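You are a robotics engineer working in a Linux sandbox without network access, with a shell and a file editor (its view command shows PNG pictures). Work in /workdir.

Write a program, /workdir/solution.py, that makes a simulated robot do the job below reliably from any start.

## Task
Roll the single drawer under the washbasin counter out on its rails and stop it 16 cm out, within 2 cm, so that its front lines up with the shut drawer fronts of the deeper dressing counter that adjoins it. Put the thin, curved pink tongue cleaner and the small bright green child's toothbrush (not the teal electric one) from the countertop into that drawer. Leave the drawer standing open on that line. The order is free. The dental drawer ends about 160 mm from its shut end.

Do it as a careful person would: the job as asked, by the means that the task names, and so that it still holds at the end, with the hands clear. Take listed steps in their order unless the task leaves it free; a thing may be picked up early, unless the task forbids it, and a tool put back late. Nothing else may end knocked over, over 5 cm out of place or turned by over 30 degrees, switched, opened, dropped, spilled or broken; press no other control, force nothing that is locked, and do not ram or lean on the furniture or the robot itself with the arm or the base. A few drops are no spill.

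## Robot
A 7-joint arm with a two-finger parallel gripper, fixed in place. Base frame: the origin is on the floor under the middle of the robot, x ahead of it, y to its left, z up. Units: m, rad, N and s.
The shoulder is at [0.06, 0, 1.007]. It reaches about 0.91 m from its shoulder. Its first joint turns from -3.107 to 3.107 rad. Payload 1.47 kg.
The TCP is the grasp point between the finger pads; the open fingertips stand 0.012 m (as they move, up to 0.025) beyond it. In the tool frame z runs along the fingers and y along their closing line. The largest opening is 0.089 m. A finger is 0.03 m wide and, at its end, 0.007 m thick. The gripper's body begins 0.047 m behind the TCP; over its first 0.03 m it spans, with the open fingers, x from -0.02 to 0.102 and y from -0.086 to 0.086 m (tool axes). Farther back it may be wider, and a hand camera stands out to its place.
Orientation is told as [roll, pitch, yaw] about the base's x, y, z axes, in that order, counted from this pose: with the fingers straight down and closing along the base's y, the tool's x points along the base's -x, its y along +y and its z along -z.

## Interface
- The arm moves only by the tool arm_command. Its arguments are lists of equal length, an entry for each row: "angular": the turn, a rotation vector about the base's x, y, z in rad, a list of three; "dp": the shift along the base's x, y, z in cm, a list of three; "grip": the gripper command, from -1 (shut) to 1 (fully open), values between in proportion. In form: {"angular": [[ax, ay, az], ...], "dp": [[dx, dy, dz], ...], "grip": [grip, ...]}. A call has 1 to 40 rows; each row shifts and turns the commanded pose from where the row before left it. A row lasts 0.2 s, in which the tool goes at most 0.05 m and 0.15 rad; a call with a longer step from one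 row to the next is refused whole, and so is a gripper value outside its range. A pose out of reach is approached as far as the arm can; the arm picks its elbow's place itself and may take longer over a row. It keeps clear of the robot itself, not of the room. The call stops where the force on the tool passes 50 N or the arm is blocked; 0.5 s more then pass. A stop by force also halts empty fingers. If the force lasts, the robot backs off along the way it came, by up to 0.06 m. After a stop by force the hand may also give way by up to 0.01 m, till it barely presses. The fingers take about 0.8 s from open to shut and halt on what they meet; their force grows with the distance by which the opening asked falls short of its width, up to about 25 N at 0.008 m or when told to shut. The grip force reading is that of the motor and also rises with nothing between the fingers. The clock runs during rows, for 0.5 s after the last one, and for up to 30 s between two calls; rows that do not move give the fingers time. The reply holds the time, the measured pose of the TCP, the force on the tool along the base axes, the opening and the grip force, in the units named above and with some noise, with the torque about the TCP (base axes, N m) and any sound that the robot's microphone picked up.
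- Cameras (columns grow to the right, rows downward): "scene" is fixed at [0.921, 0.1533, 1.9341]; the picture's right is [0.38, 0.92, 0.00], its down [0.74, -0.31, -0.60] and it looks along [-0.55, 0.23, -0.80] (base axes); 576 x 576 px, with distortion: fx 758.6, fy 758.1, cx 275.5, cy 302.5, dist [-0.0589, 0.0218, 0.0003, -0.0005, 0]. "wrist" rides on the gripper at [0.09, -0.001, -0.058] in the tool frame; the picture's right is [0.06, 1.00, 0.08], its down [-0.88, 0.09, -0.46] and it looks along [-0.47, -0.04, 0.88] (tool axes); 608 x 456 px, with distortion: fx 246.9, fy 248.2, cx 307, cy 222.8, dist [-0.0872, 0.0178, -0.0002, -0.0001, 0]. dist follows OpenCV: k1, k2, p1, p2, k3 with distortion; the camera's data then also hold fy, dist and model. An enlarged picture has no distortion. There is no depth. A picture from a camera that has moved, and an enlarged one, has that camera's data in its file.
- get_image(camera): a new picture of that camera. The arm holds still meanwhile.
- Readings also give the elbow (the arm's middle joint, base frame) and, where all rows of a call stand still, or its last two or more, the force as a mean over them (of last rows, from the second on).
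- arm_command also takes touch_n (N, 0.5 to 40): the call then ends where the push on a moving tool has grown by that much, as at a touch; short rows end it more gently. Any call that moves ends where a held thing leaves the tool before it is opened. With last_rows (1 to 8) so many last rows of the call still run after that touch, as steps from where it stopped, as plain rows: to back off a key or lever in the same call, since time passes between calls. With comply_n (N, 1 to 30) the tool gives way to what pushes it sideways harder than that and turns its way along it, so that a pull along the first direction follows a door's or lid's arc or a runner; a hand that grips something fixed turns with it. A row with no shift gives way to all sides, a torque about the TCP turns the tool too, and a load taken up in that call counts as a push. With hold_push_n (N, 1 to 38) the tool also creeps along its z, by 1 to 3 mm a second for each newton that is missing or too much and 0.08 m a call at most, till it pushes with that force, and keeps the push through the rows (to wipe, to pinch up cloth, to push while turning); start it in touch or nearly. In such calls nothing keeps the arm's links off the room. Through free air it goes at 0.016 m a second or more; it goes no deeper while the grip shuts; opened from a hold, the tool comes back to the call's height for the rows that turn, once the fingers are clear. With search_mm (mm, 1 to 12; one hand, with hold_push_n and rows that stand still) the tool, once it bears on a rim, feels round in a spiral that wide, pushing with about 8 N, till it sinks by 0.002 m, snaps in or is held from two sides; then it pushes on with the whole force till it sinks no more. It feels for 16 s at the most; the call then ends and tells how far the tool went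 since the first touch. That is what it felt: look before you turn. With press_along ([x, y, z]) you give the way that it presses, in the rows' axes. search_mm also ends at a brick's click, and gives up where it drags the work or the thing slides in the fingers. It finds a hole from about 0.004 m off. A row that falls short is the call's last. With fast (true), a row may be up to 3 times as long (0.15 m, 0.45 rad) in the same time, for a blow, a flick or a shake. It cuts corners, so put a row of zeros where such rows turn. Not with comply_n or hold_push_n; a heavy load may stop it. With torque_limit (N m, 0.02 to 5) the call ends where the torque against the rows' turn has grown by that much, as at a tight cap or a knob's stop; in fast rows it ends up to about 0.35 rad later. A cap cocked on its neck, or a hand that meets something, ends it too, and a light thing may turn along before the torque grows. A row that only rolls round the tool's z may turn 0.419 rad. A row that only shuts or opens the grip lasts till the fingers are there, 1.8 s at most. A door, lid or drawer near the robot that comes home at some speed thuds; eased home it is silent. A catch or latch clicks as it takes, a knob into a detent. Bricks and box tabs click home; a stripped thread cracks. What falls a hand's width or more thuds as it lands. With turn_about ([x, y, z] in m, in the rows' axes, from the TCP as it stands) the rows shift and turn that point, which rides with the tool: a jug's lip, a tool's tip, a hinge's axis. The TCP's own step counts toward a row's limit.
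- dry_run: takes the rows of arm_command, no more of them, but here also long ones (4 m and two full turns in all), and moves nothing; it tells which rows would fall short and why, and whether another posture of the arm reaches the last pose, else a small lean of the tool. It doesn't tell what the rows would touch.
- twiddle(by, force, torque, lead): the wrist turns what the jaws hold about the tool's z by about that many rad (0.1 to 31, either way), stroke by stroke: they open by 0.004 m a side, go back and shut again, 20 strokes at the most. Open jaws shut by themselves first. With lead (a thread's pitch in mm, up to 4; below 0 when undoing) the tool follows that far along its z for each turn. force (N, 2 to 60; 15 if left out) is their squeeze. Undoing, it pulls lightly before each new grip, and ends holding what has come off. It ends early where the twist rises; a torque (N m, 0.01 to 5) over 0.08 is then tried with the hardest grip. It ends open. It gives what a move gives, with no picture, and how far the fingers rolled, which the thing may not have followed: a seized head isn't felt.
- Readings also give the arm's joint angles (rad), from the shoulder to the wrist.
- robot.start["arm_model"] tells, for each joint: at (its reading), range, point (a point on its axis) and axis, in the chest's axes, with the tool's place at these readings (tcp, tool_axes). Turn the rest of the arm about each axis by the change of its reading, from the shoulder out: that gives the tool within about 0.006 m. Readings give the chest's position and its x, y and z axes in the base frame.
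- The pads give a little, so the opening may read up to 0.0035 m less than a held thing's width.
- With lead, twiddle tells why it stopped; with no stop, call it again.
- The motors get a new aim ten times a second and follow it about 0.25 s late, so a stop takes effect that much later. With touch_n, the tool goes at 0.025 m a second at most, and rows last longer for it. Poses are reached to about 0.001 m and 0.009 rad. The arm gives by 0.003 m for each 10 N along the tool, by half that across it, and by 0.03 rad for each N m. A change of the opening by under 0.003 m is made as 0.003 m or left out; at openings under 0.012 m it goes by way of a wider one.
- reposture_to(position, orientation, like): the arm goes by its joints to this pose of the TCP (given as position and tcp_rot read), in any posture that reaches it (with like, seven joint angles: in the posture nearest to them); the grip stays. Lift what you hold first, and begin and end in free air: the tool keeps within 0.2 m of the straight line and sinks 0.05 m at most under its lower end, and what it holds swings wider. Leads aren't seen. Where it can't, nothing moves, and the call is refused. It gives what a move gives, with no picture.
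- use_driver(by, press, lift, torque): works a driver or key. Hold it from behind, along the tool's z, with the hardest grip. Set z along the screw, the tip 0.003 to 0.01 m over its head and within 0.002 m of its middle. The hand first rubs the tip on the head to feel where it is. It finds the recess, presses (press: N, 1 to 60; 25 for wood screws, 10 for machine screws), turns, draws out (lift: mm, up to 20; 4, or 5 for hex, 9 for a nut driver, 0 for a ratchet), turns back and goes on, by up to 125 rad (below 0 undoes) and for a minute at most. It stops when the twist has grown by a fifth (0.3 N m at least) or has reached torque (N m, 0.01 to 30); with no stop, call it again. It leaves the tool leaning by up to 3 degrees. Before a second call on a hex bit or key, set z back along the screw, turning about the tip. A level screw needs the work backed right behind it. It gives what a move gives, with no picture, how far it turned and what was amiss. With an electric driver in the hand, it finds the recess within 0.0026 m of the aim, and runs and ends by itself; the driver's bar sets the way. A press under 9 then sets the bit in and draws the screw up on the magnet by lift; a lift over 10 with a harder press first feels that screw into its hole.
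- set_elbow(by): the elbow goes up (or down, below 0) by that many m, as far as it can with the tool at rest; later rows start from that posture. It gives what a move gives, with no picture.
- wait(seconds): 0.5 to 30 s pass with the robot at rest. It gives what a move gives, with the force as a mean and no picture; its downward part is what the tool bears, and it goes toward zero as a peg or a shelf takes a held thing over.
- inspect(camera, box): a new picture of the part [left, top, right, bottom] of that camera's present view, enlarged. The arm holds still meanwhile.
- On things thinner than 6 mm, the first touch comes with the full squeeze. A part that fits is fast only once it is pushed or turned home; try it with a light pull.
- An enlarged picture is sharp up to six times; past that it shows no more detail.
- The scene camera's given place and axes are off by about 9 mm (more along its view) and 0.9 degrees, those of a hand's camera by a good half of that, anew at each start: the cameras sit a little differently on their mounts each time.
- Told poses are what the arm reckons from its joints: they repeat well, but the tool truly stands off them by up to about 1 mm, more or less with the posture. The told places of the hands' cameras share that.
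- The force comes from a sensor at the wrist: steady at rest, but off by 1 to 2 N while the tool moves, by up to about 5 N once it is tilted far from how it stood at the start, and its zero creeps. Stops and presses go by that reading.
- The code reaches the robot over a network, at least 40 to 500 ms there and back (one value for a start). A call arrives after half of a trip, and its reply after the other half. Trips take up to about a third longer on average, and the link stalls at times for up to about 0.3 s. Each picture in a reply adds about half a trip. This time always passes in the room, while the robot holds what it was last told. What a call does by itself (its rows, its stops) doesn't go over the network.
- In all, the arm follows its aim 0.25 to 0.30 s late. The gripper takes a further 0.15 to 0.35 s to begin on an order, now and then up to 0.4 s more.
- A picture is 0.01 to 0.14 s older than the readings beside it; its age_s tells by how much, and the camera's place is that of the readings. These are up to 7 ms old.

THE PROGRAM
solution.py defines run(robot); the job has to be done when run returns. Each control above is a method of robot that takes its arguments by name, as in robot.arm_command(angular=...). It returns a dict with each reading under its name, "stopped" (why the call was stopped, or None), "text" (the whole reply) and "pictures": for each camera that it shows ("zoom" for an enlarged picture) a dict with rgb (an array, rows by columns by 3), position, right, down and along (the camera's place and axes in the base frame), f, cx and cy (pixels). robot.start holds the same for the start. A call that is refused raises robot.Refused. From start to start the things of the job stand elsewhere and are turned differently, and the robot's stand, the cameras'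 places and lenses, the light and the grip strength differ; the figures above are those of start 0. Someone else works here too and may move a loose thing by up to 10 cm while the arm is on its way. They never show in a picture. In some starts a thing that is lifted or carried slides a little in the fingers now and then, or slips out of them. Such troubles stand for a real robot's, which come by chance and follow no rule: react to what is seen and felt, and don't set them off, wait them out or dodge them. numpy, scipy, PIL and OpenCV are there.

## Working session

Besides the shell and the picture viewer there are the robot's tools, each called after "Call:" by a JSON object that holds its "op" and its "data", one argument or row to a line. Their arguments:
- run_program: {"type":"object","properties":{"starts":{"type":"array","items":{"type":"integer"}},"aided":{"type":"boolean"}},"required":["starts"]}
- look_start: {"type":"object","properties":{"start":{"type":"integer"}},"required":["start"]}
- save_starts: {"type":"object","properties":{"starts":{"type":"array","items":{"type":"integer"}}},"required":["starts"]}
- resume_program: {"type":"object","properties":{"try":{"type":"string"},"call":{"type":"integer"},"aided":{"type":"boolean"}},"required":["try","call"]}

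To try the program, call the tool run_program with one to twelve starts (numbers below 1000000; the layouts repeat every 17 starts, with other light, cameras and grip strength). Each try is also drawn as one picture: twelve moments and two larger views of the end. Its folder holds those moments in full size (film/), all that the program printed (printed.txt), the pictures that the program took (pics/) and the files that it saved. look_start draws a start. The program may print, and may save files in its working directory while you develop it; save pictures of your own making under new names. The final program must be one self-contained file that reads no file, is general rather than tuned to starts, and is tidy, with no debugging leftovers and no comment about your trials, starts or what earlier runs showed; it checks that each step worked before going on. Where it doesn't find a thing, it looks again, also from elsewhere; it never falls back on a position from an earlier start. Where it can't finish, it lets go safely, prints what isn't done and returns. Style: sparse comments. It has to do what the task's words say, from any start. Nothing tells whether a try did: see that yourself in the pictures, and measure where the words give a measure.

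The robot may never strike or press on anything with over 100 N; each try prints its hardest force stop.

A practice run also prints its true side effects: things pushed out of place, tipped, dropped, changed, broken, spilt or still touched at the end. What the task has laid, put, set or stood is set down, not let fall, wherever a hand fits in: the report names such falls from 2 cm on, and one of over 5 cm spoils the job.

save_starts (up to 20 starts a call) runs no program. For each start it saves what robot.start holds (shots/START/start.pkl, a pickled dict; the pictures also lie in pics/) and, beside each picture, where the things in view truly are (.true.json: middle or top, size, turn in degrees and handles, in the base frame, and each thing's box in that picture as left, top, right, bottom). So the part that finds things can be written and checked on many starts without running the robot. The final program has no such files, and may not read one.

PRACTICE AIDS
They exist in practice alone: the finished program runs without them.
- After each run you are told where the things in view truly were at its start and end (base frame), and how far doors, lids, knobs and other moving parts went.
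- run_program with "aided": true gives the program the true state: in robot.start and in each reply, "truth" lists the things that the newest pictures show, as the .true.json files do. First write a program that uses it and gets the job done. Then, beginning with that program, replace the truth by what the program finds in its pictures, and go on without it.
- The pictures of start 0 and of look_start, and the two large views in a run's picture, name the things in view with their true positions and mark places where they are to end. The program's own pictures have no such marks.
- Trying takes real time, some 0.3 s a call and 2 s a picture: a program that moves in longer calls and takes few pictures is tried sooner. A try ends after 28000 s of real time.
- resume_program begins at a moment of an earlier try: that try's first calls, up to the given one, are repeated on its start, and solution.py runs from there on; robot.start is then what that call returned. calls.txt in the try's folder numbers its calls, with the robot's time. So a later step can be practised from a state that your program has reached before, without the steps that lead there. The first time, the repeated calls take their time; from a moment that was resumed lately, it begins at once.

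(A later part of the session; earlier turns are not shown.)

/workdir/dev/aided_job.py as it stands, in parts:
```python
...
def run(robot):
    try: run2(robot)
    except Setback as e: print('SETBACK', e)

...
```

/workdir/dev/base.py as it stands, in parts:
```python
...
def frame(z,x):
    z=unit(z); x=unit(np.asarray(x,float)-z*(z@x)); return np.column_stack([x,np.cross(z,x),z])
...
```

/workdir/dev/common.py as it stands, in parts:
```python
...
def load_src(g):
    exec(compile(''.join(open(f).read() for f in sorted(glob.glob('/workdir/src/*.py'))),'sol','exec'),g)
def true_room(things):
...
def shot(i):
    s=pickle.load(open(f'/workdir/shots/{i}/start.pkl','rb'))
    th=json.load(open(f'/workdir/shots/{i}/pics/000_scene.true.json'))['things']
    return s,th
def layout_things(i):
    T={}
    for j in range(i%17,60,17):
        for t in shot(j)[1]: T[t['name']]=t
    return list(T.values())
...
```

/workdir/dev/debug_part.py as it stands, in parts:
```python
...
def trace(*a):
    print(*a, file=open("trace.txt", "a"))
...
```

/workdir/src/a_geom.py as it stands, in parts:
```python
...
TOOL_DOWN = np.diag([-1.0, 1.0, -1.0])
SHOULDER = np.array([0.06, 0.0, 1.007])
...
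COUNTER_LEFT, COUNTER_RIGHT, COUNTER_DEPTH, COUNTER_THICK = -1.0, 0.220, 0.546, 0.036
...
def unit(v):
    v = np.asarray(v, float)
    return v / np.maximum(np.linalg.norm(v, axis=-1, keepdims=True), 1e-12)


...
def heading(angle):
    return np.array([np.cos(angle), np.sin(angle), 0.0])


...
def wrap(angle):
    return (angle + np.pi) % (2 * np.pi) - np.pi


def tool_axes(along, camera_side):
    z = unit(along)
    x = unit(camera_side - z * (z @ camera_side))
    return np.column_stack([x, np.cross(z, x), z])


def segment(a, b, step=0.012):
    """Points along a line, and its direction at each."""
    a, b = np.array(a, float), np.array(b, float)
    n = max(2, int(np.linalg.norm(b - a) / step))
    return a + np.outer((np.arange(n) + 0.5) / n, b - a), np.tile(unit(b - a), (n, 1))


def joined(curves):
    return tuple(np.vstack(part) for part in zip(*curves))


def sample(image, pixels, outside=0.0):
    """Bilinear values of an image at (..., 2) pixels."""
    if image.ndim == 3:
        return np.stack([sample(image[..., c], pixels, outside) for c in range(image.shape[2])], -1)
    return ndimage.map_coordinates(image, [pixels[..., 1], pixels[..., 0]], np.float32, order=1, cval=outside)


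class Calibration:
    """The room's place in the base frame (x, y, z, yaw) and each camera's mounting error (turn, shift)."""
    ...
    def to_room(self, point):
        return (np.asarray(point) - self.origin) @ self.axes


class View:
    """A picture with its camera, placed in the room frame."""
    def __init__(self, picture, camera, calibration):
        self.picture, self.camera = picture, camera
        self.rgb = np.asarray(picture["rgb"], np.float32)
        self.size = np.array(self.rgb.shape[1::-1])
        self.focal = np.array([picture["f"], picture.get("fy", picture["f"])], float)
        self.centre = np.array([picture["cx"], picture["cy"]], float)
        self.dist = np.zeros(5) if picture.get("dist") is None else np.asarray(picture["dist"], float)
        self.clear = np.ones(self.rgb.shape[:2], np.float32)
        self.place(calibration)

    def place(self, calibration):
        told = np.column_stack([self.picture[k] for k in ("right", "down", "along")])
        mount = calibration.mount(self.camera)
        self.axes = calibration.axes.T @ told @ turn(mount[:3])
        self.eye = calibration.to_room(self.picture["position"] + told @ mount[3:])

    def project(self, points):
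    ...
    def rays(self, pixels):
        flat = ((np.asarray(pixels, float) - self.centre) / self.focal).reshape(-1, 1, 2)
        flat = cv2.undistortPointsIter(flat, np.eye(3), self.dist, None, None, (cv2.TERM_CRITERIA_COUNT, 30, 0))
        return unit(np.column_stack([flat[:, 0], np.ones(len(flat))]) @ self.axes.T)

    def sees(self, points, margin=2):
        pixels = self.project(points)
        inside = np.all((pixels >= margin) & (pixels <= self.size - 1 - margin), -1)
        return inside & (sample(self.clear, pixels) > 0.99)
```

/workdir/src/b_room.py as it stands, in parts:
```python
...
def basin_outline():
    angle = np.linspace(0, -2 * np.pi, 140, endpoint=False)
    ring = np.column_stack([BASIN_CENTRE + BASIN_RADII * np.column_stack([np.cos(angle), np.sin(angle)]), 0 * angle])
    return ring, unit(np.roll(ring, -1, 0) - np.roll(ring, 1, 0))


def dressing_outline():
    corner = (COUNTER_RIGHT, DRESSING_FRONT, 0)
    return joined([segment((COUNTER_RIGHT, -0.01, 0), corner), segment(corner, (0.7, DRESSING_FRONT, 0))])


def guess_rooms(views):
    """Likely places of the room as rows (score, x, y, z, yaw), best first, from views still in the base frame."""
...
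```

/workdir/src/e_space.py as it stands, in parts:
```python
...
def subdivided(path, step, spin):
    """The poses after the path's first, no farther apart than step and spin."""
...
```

View /workdir/my/a.png

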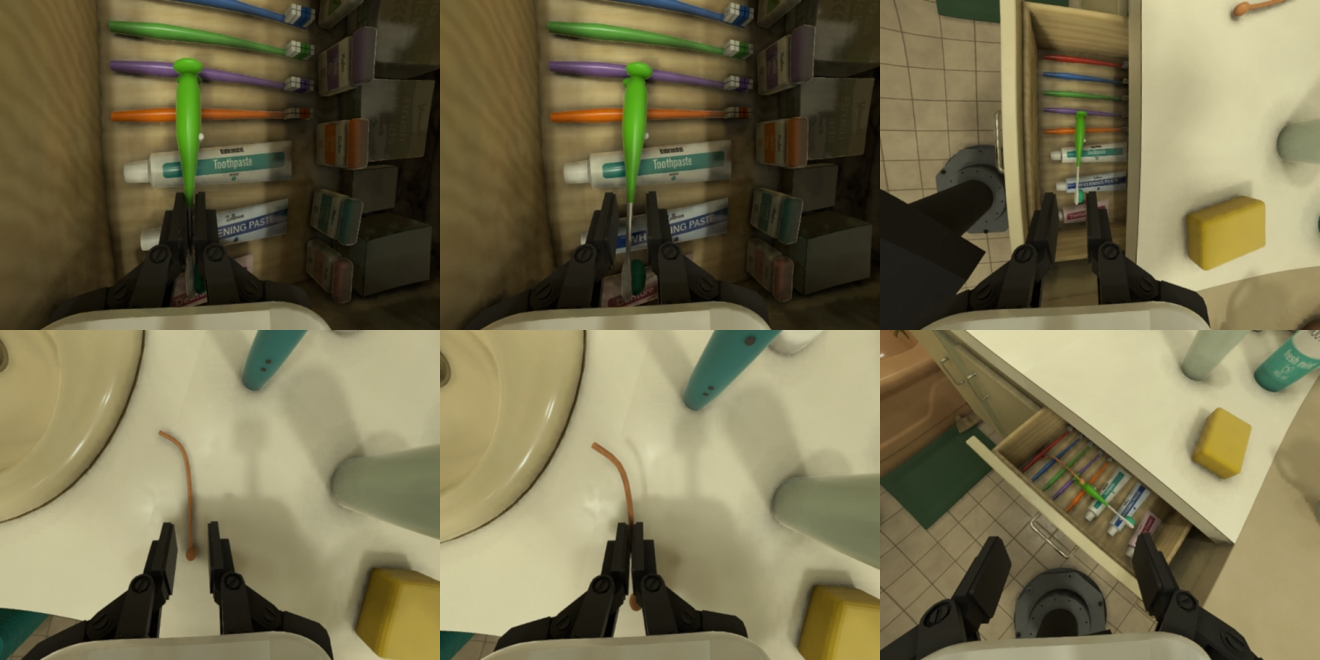

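```bash
cd /workdir && cat > src/d_kin.py <<'E'


class Linkage:
    """The arm's joints, to foresee where its links will go. Works in the base frame."""

    def __init__(self, start):
        model = start["arm_model"]
        self.rest, self.limits = np.array(model["at"]), np.array(model["range"])
        self.points = np.vstack([model["point"], model["tcp"]]) + start["chest position"]
        self.hinges = unit(model["axis"])
        self.skews = np.array([np.cross(np.eye(3), hinge) for hinge in self.hinges])
        self.tool = Rotation.from_euler("xyz", start["tcp_rot"]).as_matrix() @ TOOL_DOWN

    def forward(self, angles):
        """The joints' points and the TCP, the joints' axes, and the tool's axes."""
        change = (angles - self.rest)[:, None, None]
        turns = np.eye(3) + np.sin(change) * self.skews + (1 - np.cos(change)) * self.skews @ self.skews
        points, hinges, axes = self.points.copy(), self.hinges.copy(), np.eye(3)
        for i in range(7):
            axes = axes @ turns[i]
            hinges[i] = axes @ self.hinges[i]
            points[i + 1] = points[i] + axes @ (self.points[i + 1] - self.points[i])
        return points, hinges, axes @ self.tool

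    def step(self, angles, point, axes):
        """The least joint motion to a nearby tool pose, and how far that still misses."""
        for _ in range(8):
            points, hinges, tool = self.forward(angles)
            spin = axes @ tool.T
            error = np.r_[point - points[7], 0.15 * (spin - spin.T)[[2, 0, 1], [1, 2, 0]]]
            if np.linalg.norm(error) < 5e-4:
                break
            jacobian = np.vstack([np.cross(hinges, points[7] - points[:7]).T, 0.3 * hinges.T])
            change = jacobian.T @ np.linalg.solve(jacobian @ jacobian.T + 1e-4 * np.eye(6), error)
            angles = np.clip(angles + np.clip(change, -0.3, 0.3), *self.limits.T)
        return angles, np.linalg.norm(error)
E
cat > dev/t.py <<'E'
from common import *
import re
load_src(globals())
for run,i in(('010_start16',16),('010_start0',0),('010_start5',5)):
    K=Linkage(shot(i)[0])
    Q=[(l.split()[1],np.array(re.search(r'q \[(.*?)\]',l).group(1).split(),float)) for l in open(f'runs/{run}/trace.txt') if l.startswith('move')]
    for (_,a),(t,b) in zip(Q,Q[1:]):
        if np.abs(a-b).max()<.4: continue
        A,B=K.forward(a),K.forward(b);q=a
        for p in subdivided([(A[0][7],A[2]),(B[0][7],B[2])],.02,.1): q,e=K.step(q,*p)
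        print(run[4:],t,'moved',(b-a).round(1),'err',(q-b).round(2),'elbow err %.3f'%np.linalg.norm(K.forward(q)[0][3]-B[0][3]))
E
python3 dev/t.py
```

```text
start16 t=11.8 moved [-0.1  0.2  0.2 -0.2  0.3 -0.3 -1.6] err [-0.02  0.    0.03 -0.   -0.02  0.    0.01] elbow err 0.002
start16 t=15.3 moved [-0.  -0.   0.2  0.   0.   0.2 -0.9] err [-0. -0.  0.  0.  0. -0. -0.] elbow err 0.000
start16 t=18.5 moved [ 0.1 -0.8 -0.3  0.9  0.7 -0.1 -1.3] err [-0.02 -0.    0.01 -0.    0.01  0.   -0.01] elbow err 0.003
start16 t=23.5 moved [ 0.5  1.2 -0.1 -0.2 -2.2  0.2  3. ] err [-1.56 -1.91  1.77  0.09  2.39 -0.88 -1.52] elbow err 0.357
start16 t=46.2 moved [-1.8  0.4  1.3  0.4 -0.4 -0.1  0.5] err [ 1.35 -1.36 -1.55 -0.04  0.32 -1.06  0.15] elbow err 0.317
start16 t=53.3 moved [ 0.7 -0.2 -0.8 -1.1 -0.   0.  -3. ] err [-0.02  0.04  0.05  0.   -0.04  0.04 -0.01] elbow err 0.012
start16 t=66.7 moved [-1.   0.1  0.5  1.1  0.7 -0.4  1.1] err [ 0.01  0.06  0.   -0.01 -0.05  0.06  0.02] elbow err 0.018
start16 t=73.5 moved [ 0.3  0.1 -0.5 -0.2 -0.5 -0.2  0.2] err [ 0.01 -0.01 -0.01 -0.    0.01 -0.02  0.  ] elbow err 0.005
start16 t=84.1 moved [-0.4 -0.2  0.6  0.2  0.6  0.2 -0.2] err [-0.   -0.02 -0.    0.    0.01 -0.01 -0.01] elbow err 0.005
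start16 t=88.4 moved [ 1.  -0.3 -0.4 -0.9 -0.1 -0.1  1.2] err [ 0. -0. -0.  0.  0. -0. -0.] elbow err 0.000
start16 t=105.4 moved [-0.9 -0.3  0.5  1.2 -0.2 -0.5 -0.8] err [ 0.01 -0.05 -0.02  0.    0.04 -0.05 -0.01] elbow err 0.014
start16 t=112.3 moved [ 0.3  0.3 -0.4 -0.2 -0.5 -0.   0.3] err [ 0.01 -0.01 -0.01 -0.    0.   -0.01  0.01] elbow err 0.004
start16 t=120.6 moved [-0.3 -0.4  0.5  0.3  0.6  0.  -0.3] err [ 0. -0. -0.  0.  0. -0. -0.] elbow err 0.001
start16 t=123.9 moved [ 0.7 -0.2 -0.2  0.3 -0.4  0.6  1. ] err [-0.04  0.04  0.04  0.   -0.01  0.04 -0.01] elbow err 0.014
start16 t=140.7 moved [ 0.7 -1.  -1.   0.1 -1.2 -1.   2. ] err [-0.    0.    0.   -0.    0.01 -0.    0.01] elbow err 0.000
start0 t=8.9 moved [-0.4  0.1 -0.4 -0.   0.1 -0.5  2.1] err [-0.02 -0.    0.02  0.   -0.01 -0.    0.  ] elbow err 0.001
start0 t=13.2 moved [ 0.   0.   0.2 -0.  -0.1 -0.1 -0.6] err [ 0.03  0.   -0.03  0.    0.01 -0.   -0.01] elbow err 0.002
start0 t=19.1 moved [-0.2 -0.1  0.2  0.   0.2  0.3 -1.7] err [ 0.05 -0.   -0.06  0.    0.01  0.   -0.01] elbow err 0.002
start0 t=23.8 moved [-0.1 -0.6 -0.8  1.1  1.  -0.4 -0.8] err [-0.11  0.04  0.09 -0.    0.04  0.06 -0.02] elbow err 0.019
start0 t=30.1 moved [ 0.1  1.1  0.2 -0.3  0.8  0.1  1.4] err [ 0.02  0.01 -0.02  0.    0.    0.01  0.01] elbow err 0.004
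start0 t=55.2 moved [-0.4 -0.8  1.   0.3 -1.4 -1.2  1. ] err [-0.05  0.    0.08 -0.01  0.12  0.01 -0.1 ] elbow err 0.005
start0 t=62.6 moved [ 0.1  0.6 -0.  -0.9  0.8  0.7  1.4] err [-0.23  0.03  0.26  0.01 -0.08 -0.07  0.03] elbow err 0.022
start5 t=8.2 moved [-0.1  0.   0.1 -0.1  0.2 -0.3 -3. ] err [-0.03 -0.    0.04  0.   -0.01 -0.    0.  ] elbow err 0.001
start5 t=13.0 moved [ 0.  -0.2 -0.2  0.4 -0.1 -0.6  1.2] err [-0.05 -0.    0.05  0.   -0.   -0.    0.  ] elbow err 0.000
start5 t=17.9 moved [ 0.1  0.2 -0.2 -0.4 -0.4  0.6  1.6] err [-0.08 -0.    0.09 -0.   -0.02  0.    0.01] elbow err 0.004
start5 t=22.0 moved [-0.  -1.   0.6  1.3 -0.6 -0.3  1.1] err [ 0.15  0.04 -0.11 -0.01 -0.08  0.09  0.06] elbow err 0.033
start5 t=28.8 moved [-1.1  1.7 -0.2 -0.4 -0.6 -1.8 -0.8] err [ 2.42 -2.17 -2.38 -0.19 -1.29  0.6   1.06] elbow err 0.188
```

```bash
cd /workdir && cat > dev/t.py <<'E'
from common import *
load_src(globals())
s,_=shot(5);c=Calibration();c.values[:4]=true_room(layout_things(5));K=Linkage(s)
P,Hn,T=K.forward(np.array([-2.49,1.,0.17,2.29,-1.39,-0.85,1.78]));print(np.c_[c.to_room(P)[:7],Hn@c.axes][3:])
for i,px in[(0,(88,270)),(3,(102,315)),(4,(94,303)),(8,(60,255)),(12,(55,291)),(16,(522,450))]:
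    v=View(shot(i)[0]['pictures']['scene'],'scene',Calibration());r=v.rays([px])[0];print(i,v.eye+r*(.745-v.eye[2])/r[2],end=';')
ims=[]
for i in (3,6,8,15,5,2):
    s,_=shot(i);K=Linkage(s);P,Hn,T=K.forward(np.array(s['joint angles']));v=View(s['pictures']['scene'],'scene',Calibration());im=v.rgb[...,::-1].astype(np.uint8).copy()
    for p,r in [(P[3],.05),(P[5],.05),(P[5]-.12*Hn[4],.045),(P[5]-.24*Hn[4],.045),(P[6]-.097*Hn[6],.045)]:
        cv2.circle(im,tuple(v.project(p).astype(int)),int(r*v.focal[0]/((p-v.eye)@v.axes[:,2])),(0,0,255),1)
    for k in(3,5): cv2.arrowedLine(im,tuple(v.project(P[k]-.08*Hn[k]).astype(int)),tuple(v.project(P[k]+.08*Hn[k]).astype(int)),(255,0,0),1)
    ims.append(im[:330,:400] if i!=5 else im[:330,176:])
cv2.imwrite('my/a.png',np.vstack([np.hstack(ims[:3]),np.hstack(ims[3:])]))
E
python3 dev/t.py
```

```text
[[ 0.1594 -0.2912  0.3176 -0.6311  0.7625  0.1423]
 [ 0.1494 -0.2348 -0.0289 -0.1987  0.0184 -0.9799]
 [ 0.1494 -0.2348 -0.0289 -0.8511 -0.499   0.1633]
 [ 0.0882 -0.128  -0.0215 -0.4962  0.6631 -0.5604]]
0 [-0.1192  0.1729  0.745 ];3 [-0.0493  0.1068  0.745 ];4 [-0.1327  0.1484  0.745 ];8 [-0.097   0.1916  0.745 ];12 [-0.0859  0.1524  0.745 ];16 [-0.1075  0.1701  0.745 ];
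```

View /workdir/my/a.png

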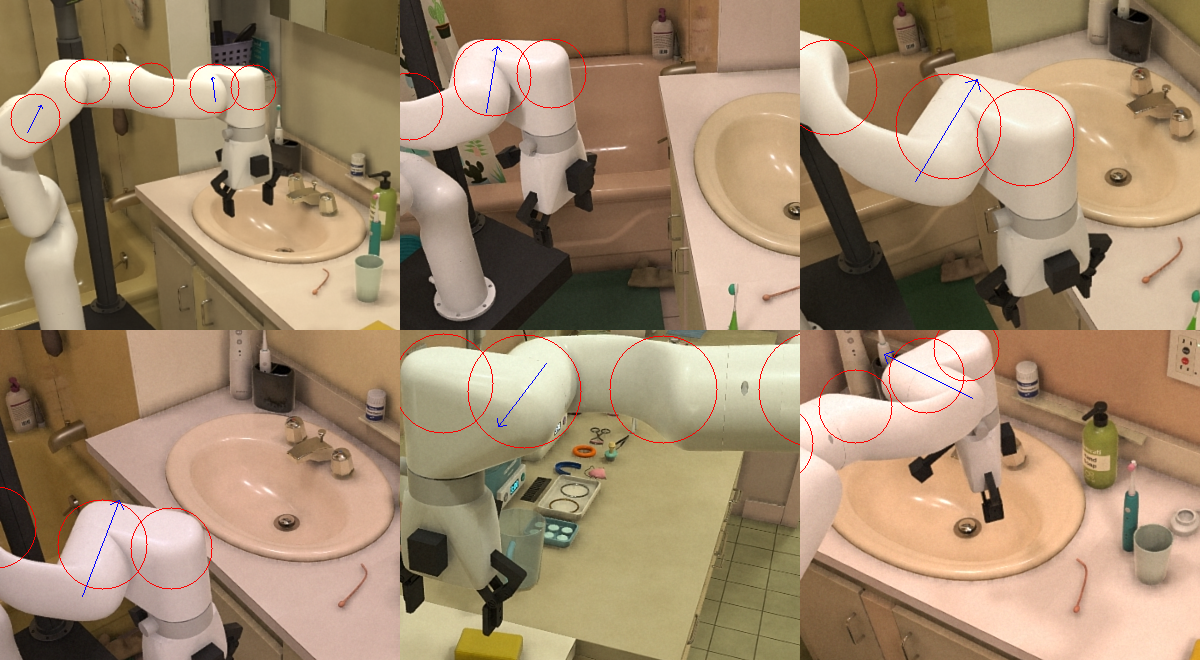

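```bash
cd /workdir && cat >> src/d_kin.py <<'E'

    def links(self, angles):
        """Elbow, forearm and wrist as spheres (x, y, z, radius)."""
        points, hinges, _ = self.forward(angles)
        elbow, wrist, flange = points[3], points[5], points[6]
        along, across = hinges[4], hinges[5]
        chain = np.array([elbow + 0.07 * hinges[3], elbow - 0.07 * hinges[3], wrist - 0.27 * along, wrist - 0.2 * along,
                          wrist - 0.13 * along, wrist - 0.06 * along - 0.055 * across, wrist - 0.07 * across,
                          wrist + 0.025 * across, flange - 0.097 * hinges[6], flange - 0.04 * hinges[6], wrist])
        chain = np.vstack([chain, (chain[1:] + chain[:-1]) / 2])
        return np.column_stack([chain, np.full(len(chain), 0.045)])

    def home_postures(self, direction):
        """A high pose towards a bearing, tool down, and postures that reach it with the elbow swung to either side."""
        pose = SHOULDER + 0.43 * heading(direction) + 0.15 * Z, tool_axes(-Z, heading(direction))
        postures = []
        for swing, pitch in ((0, 0), (0.9, 0.4), (-0.9, 0.4), (1.4, 0.9), (-1.4, 0.9)):
            angles = np.array([wrap(direction - swing), pitch, swing, 1.7, -pitch * np.sign(swing), 1.5, 0])
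            for _ in range(3):
                angles, miss = self.step(angles, *pose)
            if miss < 1e-3:
                postures.append(angles)
        return pose, postures
E
cat >> src/b_room.py <<'E'


def landmarks(view):
    """The furniture's edges that this view can show without mistaking one for its neighbour."""
    points, tangents = basin_outline()
    facing = np.sum(np.cross(Z, tangents) * unit(view.eye - points), 1) > 0.05
    curves = [(points[facing], tangents[facing]), segment((COUNTER_RIGHT, 0.01, 0), (COUNTER_RIGHT, 0.34, 0), 0.007)]
    for (points, tangents), thick in ((segment((-0.9, 0, 0), (COUNTER_RIGHT, 0, 0)), COUNTER_THICK),
                                      (dressing_outline(), None)):
        side = np.sum(np.cross(tangents, Z) * (view.eye - points), 1) / np.sum((view.eye - points) ** 2, 1)
        width = side * COUNTER_THICK * view.focal[0]
        keep = (width < 0.3) | (width > 4)
        curves.append((points[keep], tangents[keep]))
        if thick:
            curves.append((points[width > 4] - thick * Z, tangents[width > 4]))
    points, tangents = joined(curves)
    seen = view.sees(points, margin=6)
    return points[seen], tangents[seen]


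def edge_profiles(view, points, tangents, offsets):
    """The colour contrast across projected edges at the given pixel offsets, with the pixels and normals."""
    pixels = view.project(points)
    along = unit(view.project(points + 1e-3 * tangents) - pixels)
    normals = along[..., ::-1] * [1, -1]
    spots = pixels[..., None, :] + offsets[:, None] * normals[..., None, :]
    change = sum(sign * sample(view.logs, spots + (0.6 * sign * normals + slide * along)[..., None, :], np.nan)
                 for sign, slide in product((1, -1), (-1.5, 0, 1.5)))
    return np.nan_to_num(np.linalg.norm(change, axis=-1) / 3), pixels, normals


def nearest_edges(view, points, tangents, reach):
    """Those points that have an edge within reach pixels, the edges' pixels and their normals."""
    offsets = np.arange(-reach - 1, reach + 1.01, 0.2)
    contrast, pixels, normals = edge_profiles(view, points, tangents, offsets)
    peaks = contrast * (contrast == ndimage.maximum_filter1d(contrast, 11, axis=1))
    peaks[:, [0, -1]] = 0
    best = np.argmax(np.minimum(peaks, 0.15) * np.exp(-(offsets / reach) ** 2), 1)
    good = peaks[np.arange(len(best)), best] > 0.03
    return points[good], (pixels + offsets[best, None] * normals)[good], normals[good]


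def calibrate(views, calibration):
    """Fit the room's place and the cameras' mounting to the views; returns the fit and the share of edges it explains."""
    spread = np.r_[0.1, 0.1, 0.02, 0.1, [0.006] * 3, [0.004] * 3, [0.012] * 3, [0.01] * 3]
    expected = np.r_[calibration.values[:4], np.zeros(12)]

    def misfits(values):
        trial, parts = Calibration(values), [(values - expected) / spread]
        for view, (points, pixels, normals) in zip(views, matches):
            view.place(trial)
            miss = np.sum((view.project(points) - pixels) * normals, 1)
            parts.append(np.sign(miss) * tolerance * np.sqrt(np.log1p((miss / tolerance) ** 2)))
        return np.concatenate(parts)

    values = calibration.values
    for reach in (22, 12, 7, 4, 2, 2):
        for view in views:
            view.place(Calibration(values))
        curves, tolerance = [landmarks(view) for view in views], reach / 4
        matches = [nearest_edges(view, *curve, reach) for view, curve in zip(views, curves)]
        values = least_squares(misfits, values, x_scale=spread, max_nfev=15).x
    explained = np.sum(np.abs(misfits(values)[16:]) < 0.65) / max(1, sum(len(points) for points, _ in curves))
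    return Calibration(values), explained
E
python3 - <<'E'
s=open('/workdir/src/a_geom.py').read()
s=s.replace('''        self.size = np''','''        self.logs = np.log(cv2.GaussianBlur(self.rgb, (0, 0), 0.7) + 60)
        self.size = np''')
open('/workdir/src/a_geom.py','w').write(s)
E
cat >> dev/common.py <<'E'
def load_view(g,run,k,cal=None):
    P=pickle.load(open(f'/workdir/runs/{run}/v{k:02d}.pkl','rb'))
    v=g['View'](P['picture'],P['camera'],cal or g['Calibration'](P['cal']));v.clear=P['clear'].astype(np.float32);v.reading=P['reading'];v.cal=P['cal']
    return v
E
cat > dev/t_cal.py <<'E'
from common import *
load_src(globals())
ims=[]
for run in sys.argv[1:]:
    i=int(run.split('start')[1]);tr=true_room(layout_things(i))
    V=[load_view(globals(),run,k,Calibration()) for k in range(1,6)];t=time.time()
    g=guess_rooms(V[1:]);c=Calibration();c.values[:4]=g[0,1:]
    c,ex=calibrate(V,c);e=c.values[:4]-tr
    print(run,'err mm',(e[:3]@c.axes*1e3).round(1),'deg %.2f'%np.degrees(wrap(e[3])),'expl %.2f'%ex,'mount',(c.values[4:]*1e3).round(0),'%.1fs'%(time.time()-t))
    for v in V[:3]+V[4:]:
        im=v.rgb[...,::-1].astype(np.uint8).copy();p,px,n=nearest_edges(v,*landmarks(v),3);m=np.sum((v.project(p)-px)*n,1)
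        for a,b in zip(px,m): cv2.circle(im,tuple(np.round(a).astype(int)),2,(0,255,0) if abs(b)<.5 else (0,0,255) if b>0 else (255,0,0),-1)
        ims.append(cv2.resize(im,(400,300),interpolation=cv2.INTER_AREA))
cv2.imwrite('my/a.png',np.vstack([np.hstack(ims[i:i+4]) for i in range(0,min(len(ims),8),4)]))
E
python3 dev/t_cal.py 010_start0 010_start5 010_start12 010_start16
```

```text
010_start0 err mm [-2.9 -1.7  1.5] deg 0.27 expl 0.94 mount [  7.  -5.  -4.  -0.   5.  -1.  -0.  -4.  -0.   2.  10. -14.] 2.1s
010_start5 err mm [-2.3 -1.8  1.5] deg 0.06 expl 0.92 mount [ -2.  -7.  -5.   5.  -2. -14.   5.  13.   3.  -1.  -8.  -3.] 2.1s
010_start12 err mm [-4.2 -0.5  0.8] deg 0.15 expl 0.96 mount [-13.  -1.  -7.   7.   0.   3.   7.   0.  -0.   2.  -5.   2.] 2.3s
010_start16 err mm [-4.6 -0.4 -3.1] deg -0.23 expl 0.93 mount [  7.   3.   5.   4.  -4. -11.   4.  -2.  -3.   2.  -3.  10.] 2.2s
```

View /workdir/my/a.png

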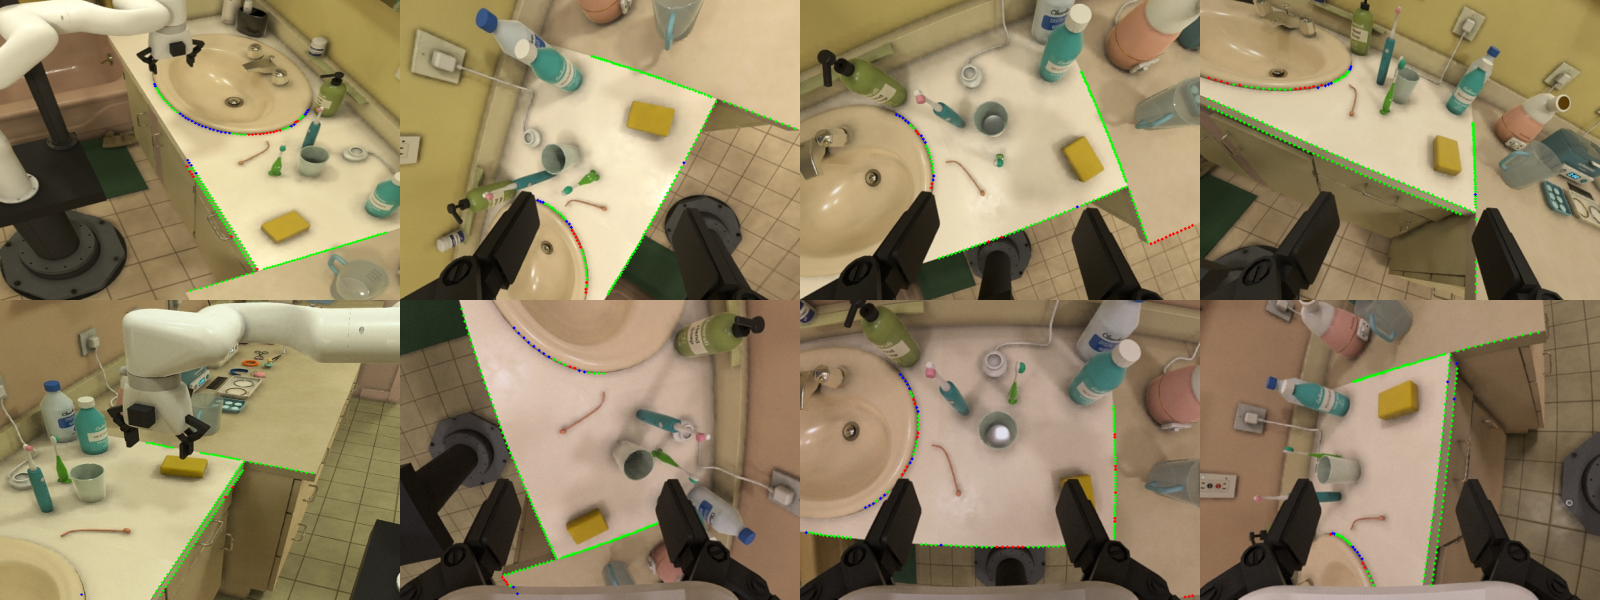

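```bash
cd /workdir && ls -la . src dev runs | head -120 && cat src/a_geom.py
```

```text
.:
total 72
drwxr-xr-x  9 agent agent  4096 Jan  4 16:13 .
drwxr-xr-x 22 root  root   4096 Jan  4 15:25 ..
drwxr-xr-x  2 agent agent  4096 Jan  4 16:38 dev
drwxr-xr-x  2 agent agent  4096 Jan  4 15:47 my
drwxr-xr-x  2 agent agent  4096 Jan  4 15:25 pics
drwxr-xr-x 13 agent agent  4096 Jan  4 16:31 runs
drwxr-xr-x 62 agent agent  4096 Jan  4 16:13 shots
-rw-r--r--  1 agent agent 34002 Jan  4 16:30 solution.py
drwxr-xr-x  2 agent agent  4096 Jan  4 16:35 src
drwxr-xr-x  3 agent agent  4096 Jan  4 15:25 start0

dev:
total 64
drwxr-xr-x 2 agent agent 4096 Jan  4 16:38 .
drwxr-xr-x 9 agent agent 4096 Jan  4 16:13 ..
-rw-r--r-- 1 agent agent 9880 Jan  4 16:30 aided_job.py
-rw-r--r-- 1 agent agent 2719 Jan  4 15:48 base.py
-rw-r--r-- 1 agent agent 1905 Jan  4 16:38 common.py
-rw-r--r-- 1 agent agent  510 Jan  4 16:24 debug_part.py
-rw-r--r-- 1 agent agent  541 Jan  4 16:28 exp.py
-rw-r--r-- 1 agent agent  608 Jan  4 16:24 mont.py
-rw-r--r-- 1 agent agent 1340 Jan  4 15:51 ortho.py
-rw-r--r-- 1 agent agent 1267 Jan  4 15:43 ov.py
-rw-r--r-- 1 agent agent 1152 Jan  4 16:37 t.py
-rw-r--r-- 1 agent agent  944 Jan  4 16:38 t_cal.py
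-rw-r--r-- 1 agent agent  568 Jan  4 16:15 t_coarse.py
-rw-r--r-- 1 agent agent 1453 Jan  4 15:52 tri.py

runs:
total 52
drwxr-xr-x 13 agent agent 4096 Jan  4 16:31 .
drwxr-xr-x  9 agent agent 4096 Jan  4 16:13 ..
drwxr-xr-x  3 agent agent 4096 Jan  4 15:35 002_start1
drwxr-xr-x  4 agent agent 4096 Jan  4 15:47 003_start14
drwxr-xr-x  4 agent agent 4096 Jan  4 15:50 004_start14
drwxr-xr-x  4 agent agent 4096 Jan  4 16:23 007_start0
drwxr-xr-x  4 agent agent 4096 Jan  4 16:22 007_start5
drwxr-xr-x  3 agent agent 4096 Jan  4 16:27 008_start0
drwxr-xr-x  3 agent agent 4096 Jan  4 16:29 009_start0
drwxr-xr-x  4 agent agent 4096 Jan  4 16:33 010_start0
drwxr-xr-x  4 agent agent 4096 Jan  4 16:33 010_start12
drwxr-xr-x  4 agent agent 4096 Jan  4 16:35 010_start16
drwxr-xr-x  4 agent agent 4096 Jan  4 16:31 010_start5

src:
total 48
drwxr-xr-x 2 agent agent 4096 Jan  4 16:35 .
drwxr-xr-x 9 agent agent 4096 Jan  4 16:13 ..
-rw-r--r-- 1 agent agent 5008 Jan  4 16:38 a_geom.py
-rw-r--r-- 1 agent agent 6755 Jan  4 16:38 b_room.py
-rw-r--r-- 1 agent agent 3281 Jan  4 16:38 d_kin.py
-rw-r--r-- 1 agent agent 5928 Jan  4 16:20 e_space.py
-rw-r--r-- 1 agent agent 9508 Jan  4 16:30 f_arm.py
"""Open the washbasin drawer, lay the tongue cleaner and the child's toothbrush in it, leave it 16 cm out.

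Room frame: the origin is on the countertop's front edge above the drawer's middle;
x runs to the right along that edge, y into the counter, z up.
"""
from itertools import islice, product

import cv2
import numpy as np
from scipy import ndimage
from scipy.optimize import least_squares
from scipy.spatial.transform import Rotation

X, Y, Z = np.eye(3)
TOOL_DOWN = np.diag([-1.0, 1.0, -1.0])
SHOULDER = np.array([0.06, 0.0, 1.007])
FULL_OPENING = 0.089

# Furniture measures, room frame, drawer shut.
COUNTER_HEIGHT = 0.80
COUNTER_LEFT, COUNTER_RIGHT, COUNTER_DEPTH, COUNTER_THICK = -1.0, 0.220, 0.546, 0.036
DRESSING_FRONT = -0.170
BASIN_CENTRE, BASIN_RADII = np.array([-0.560, 0.276]), np.array([0.308, 0.232])
HANDLE, HANDLE_HALF = np.array([0.0, -0.009, -0.117]), 0.048
PANEL_HALF, PANEL_FRONT, PANEL_BACK, PANEL_TOP, PANEL_BOTTOM = 0.210, 0.021, 0.038, -0.043, -0.190
TRAY_HALF, TRAY_FRONT, TRAY_TOP, TRAY_FLOOR = 0.173, 0.050, -0.075, -0.169


def unit(v):
    v = np.asarray(v, float)
    return v / np.maximum(np.linalg.norm(v, axis=-1, keepdims=True), 1e-12)


def turn(rotvec):
    return Rotation.from_rotvec(rotvec).as_matrix()


def rotvec(matrix):
    return Rotation.from_matrix(matrix).as_rotvec()


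def heading(angle):
    return np.array([np.cos(angle), np.sin(angle), 0.0])


def bearing(v):
    return np.arctan2(v[1], v[0])


def wrap(angle):
    return (angle + np.pi) % (2 * np.pi) - np.pi


def tool_axes(along, camera_side):
    z = unit(along)
    x = unit(camera_side - z * (z @ camera_side))
    return np.column_stack([x, np.cross(z, x), z])


def segment(a, b, step=0.012):
    """Points along a line, and its direction at each."""
    a, b = np.array(a, float), np.array(b, float)
    n = max(2, int(np.linalg.norm(b - a) / step))
    return a + np.outer((np.arange(n) + 0.5) / n, b - a), np.tile(unit(b - a), (n, 1))


def joined(curves):
    return tuple(np.vstack(part) for part in zip(*curves))


def sample(image, pixels, outside=0.0):
    """Bilinear values of an image at (..., 2) pixels."""
    if image.ndim == 3:
        return np.stack([sample(image[..., c], pixels, outside) for c in range(image.shape[2])], -1)
    return ndimage.map_coordinates(image, [pixels[..., 1], pixels[..., 0]], np.float32, order=1, cval=outside)


class Calibration:
    """The room's place in the base frame (x, y, z, yaw) and each camera's mounting error (turn, shift)."""

    def __init__(self, values=None):
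        self.values = np.zeros(16) if values is None else values

    @property
    def origin(self):
        return self.values[:3]

    @property
    def axes(self):
        return turn(Z * self.values[3])

    def mount(self, camera):
        return self.values[4:10] if camera == "wrist" else self.values[10:]

    def to_room(self, point):
        return (np.asarray(point) - self.origin) @ self.axes


class View:
    """A picture with its camera, placed in the room frame."""

    def __init__(self, picture, camera, calibration):
        self.picture, self.camera = picture, camera
        self.rgb = np.asarray(picture["rgb"], np.float32)
        self.logs = np.log(cv2.GaussianBlur(self.rgb, (0, 0), 0.7) + 60)
        self.size = np.array(self.rgb.shape[1::-1])
        self.focal = np.array([picture["f"], picture.get("fy", picture["f"])], float)
        self.centre = np.array([picture["cx"], picture["cy"]], float)
        self.dist = np.zeros(5) if picture.get("dist") is None else np.asarray(picture["dist"], float)
        self.clear = np.ones(self.rgb.shape[:2], np.float32)
        self.place(calibration)

    def place(self, calibration):
        told = np.column_stack([self.picture[k] for k in ("right", "down", "along")])
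        mount = calibration.mount(self.camera)
        self.axes = calibration.axes.T @ told @ turn(mount[:3])
        self.eye = calibration.to_room(self.picture["position"] + told @ mount[3:])

    def project(self, points):
        local = (np.asarray(points) - self.eye) @ self.axes
        depth = np.maximum(local[..., 2], 1e-4)
        x, y = local[..., 0] / depth, local[..., 1] / depth
        k1, k2, p1, p2, k3 = self.dist
        r2 = np.minimum(x * x + y * y, 4.0)
        gain = 1 + r2 * (k1 + r2 * (k2 + r2 * k3)) + 2 * (p1 * np.clip(y, -2, 2) + p2 * np.clip(x, -2, 2))
        return np.stack([x * gain + p2 * r2, y * gain + p1 * r2], -1) * self.focal + self.centre

    def rays(self, pixels):
        flat = ((np.asarray(pixels, float) - self.centre) / self.focal).reshape(-1, 1, 2)
        flat = cv2.undistortPointsIter(flat, np.eye(3), self.dist, None, None, (cv2.TERM_CRITERIA_COUNT, 30, 0))
        return unit(np.column_stack([flat[:, 0], np.ones(len(flat))]) @ self.axes.T)

    def sees(self, points, margin=2):
        pixels = self.project(points)
        inside = np.all((pixels >= margin) & (pixels <= self.size - 1 - margin), -1)
        return inside & (sample(self.clear, pixels) > 0.99)
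```

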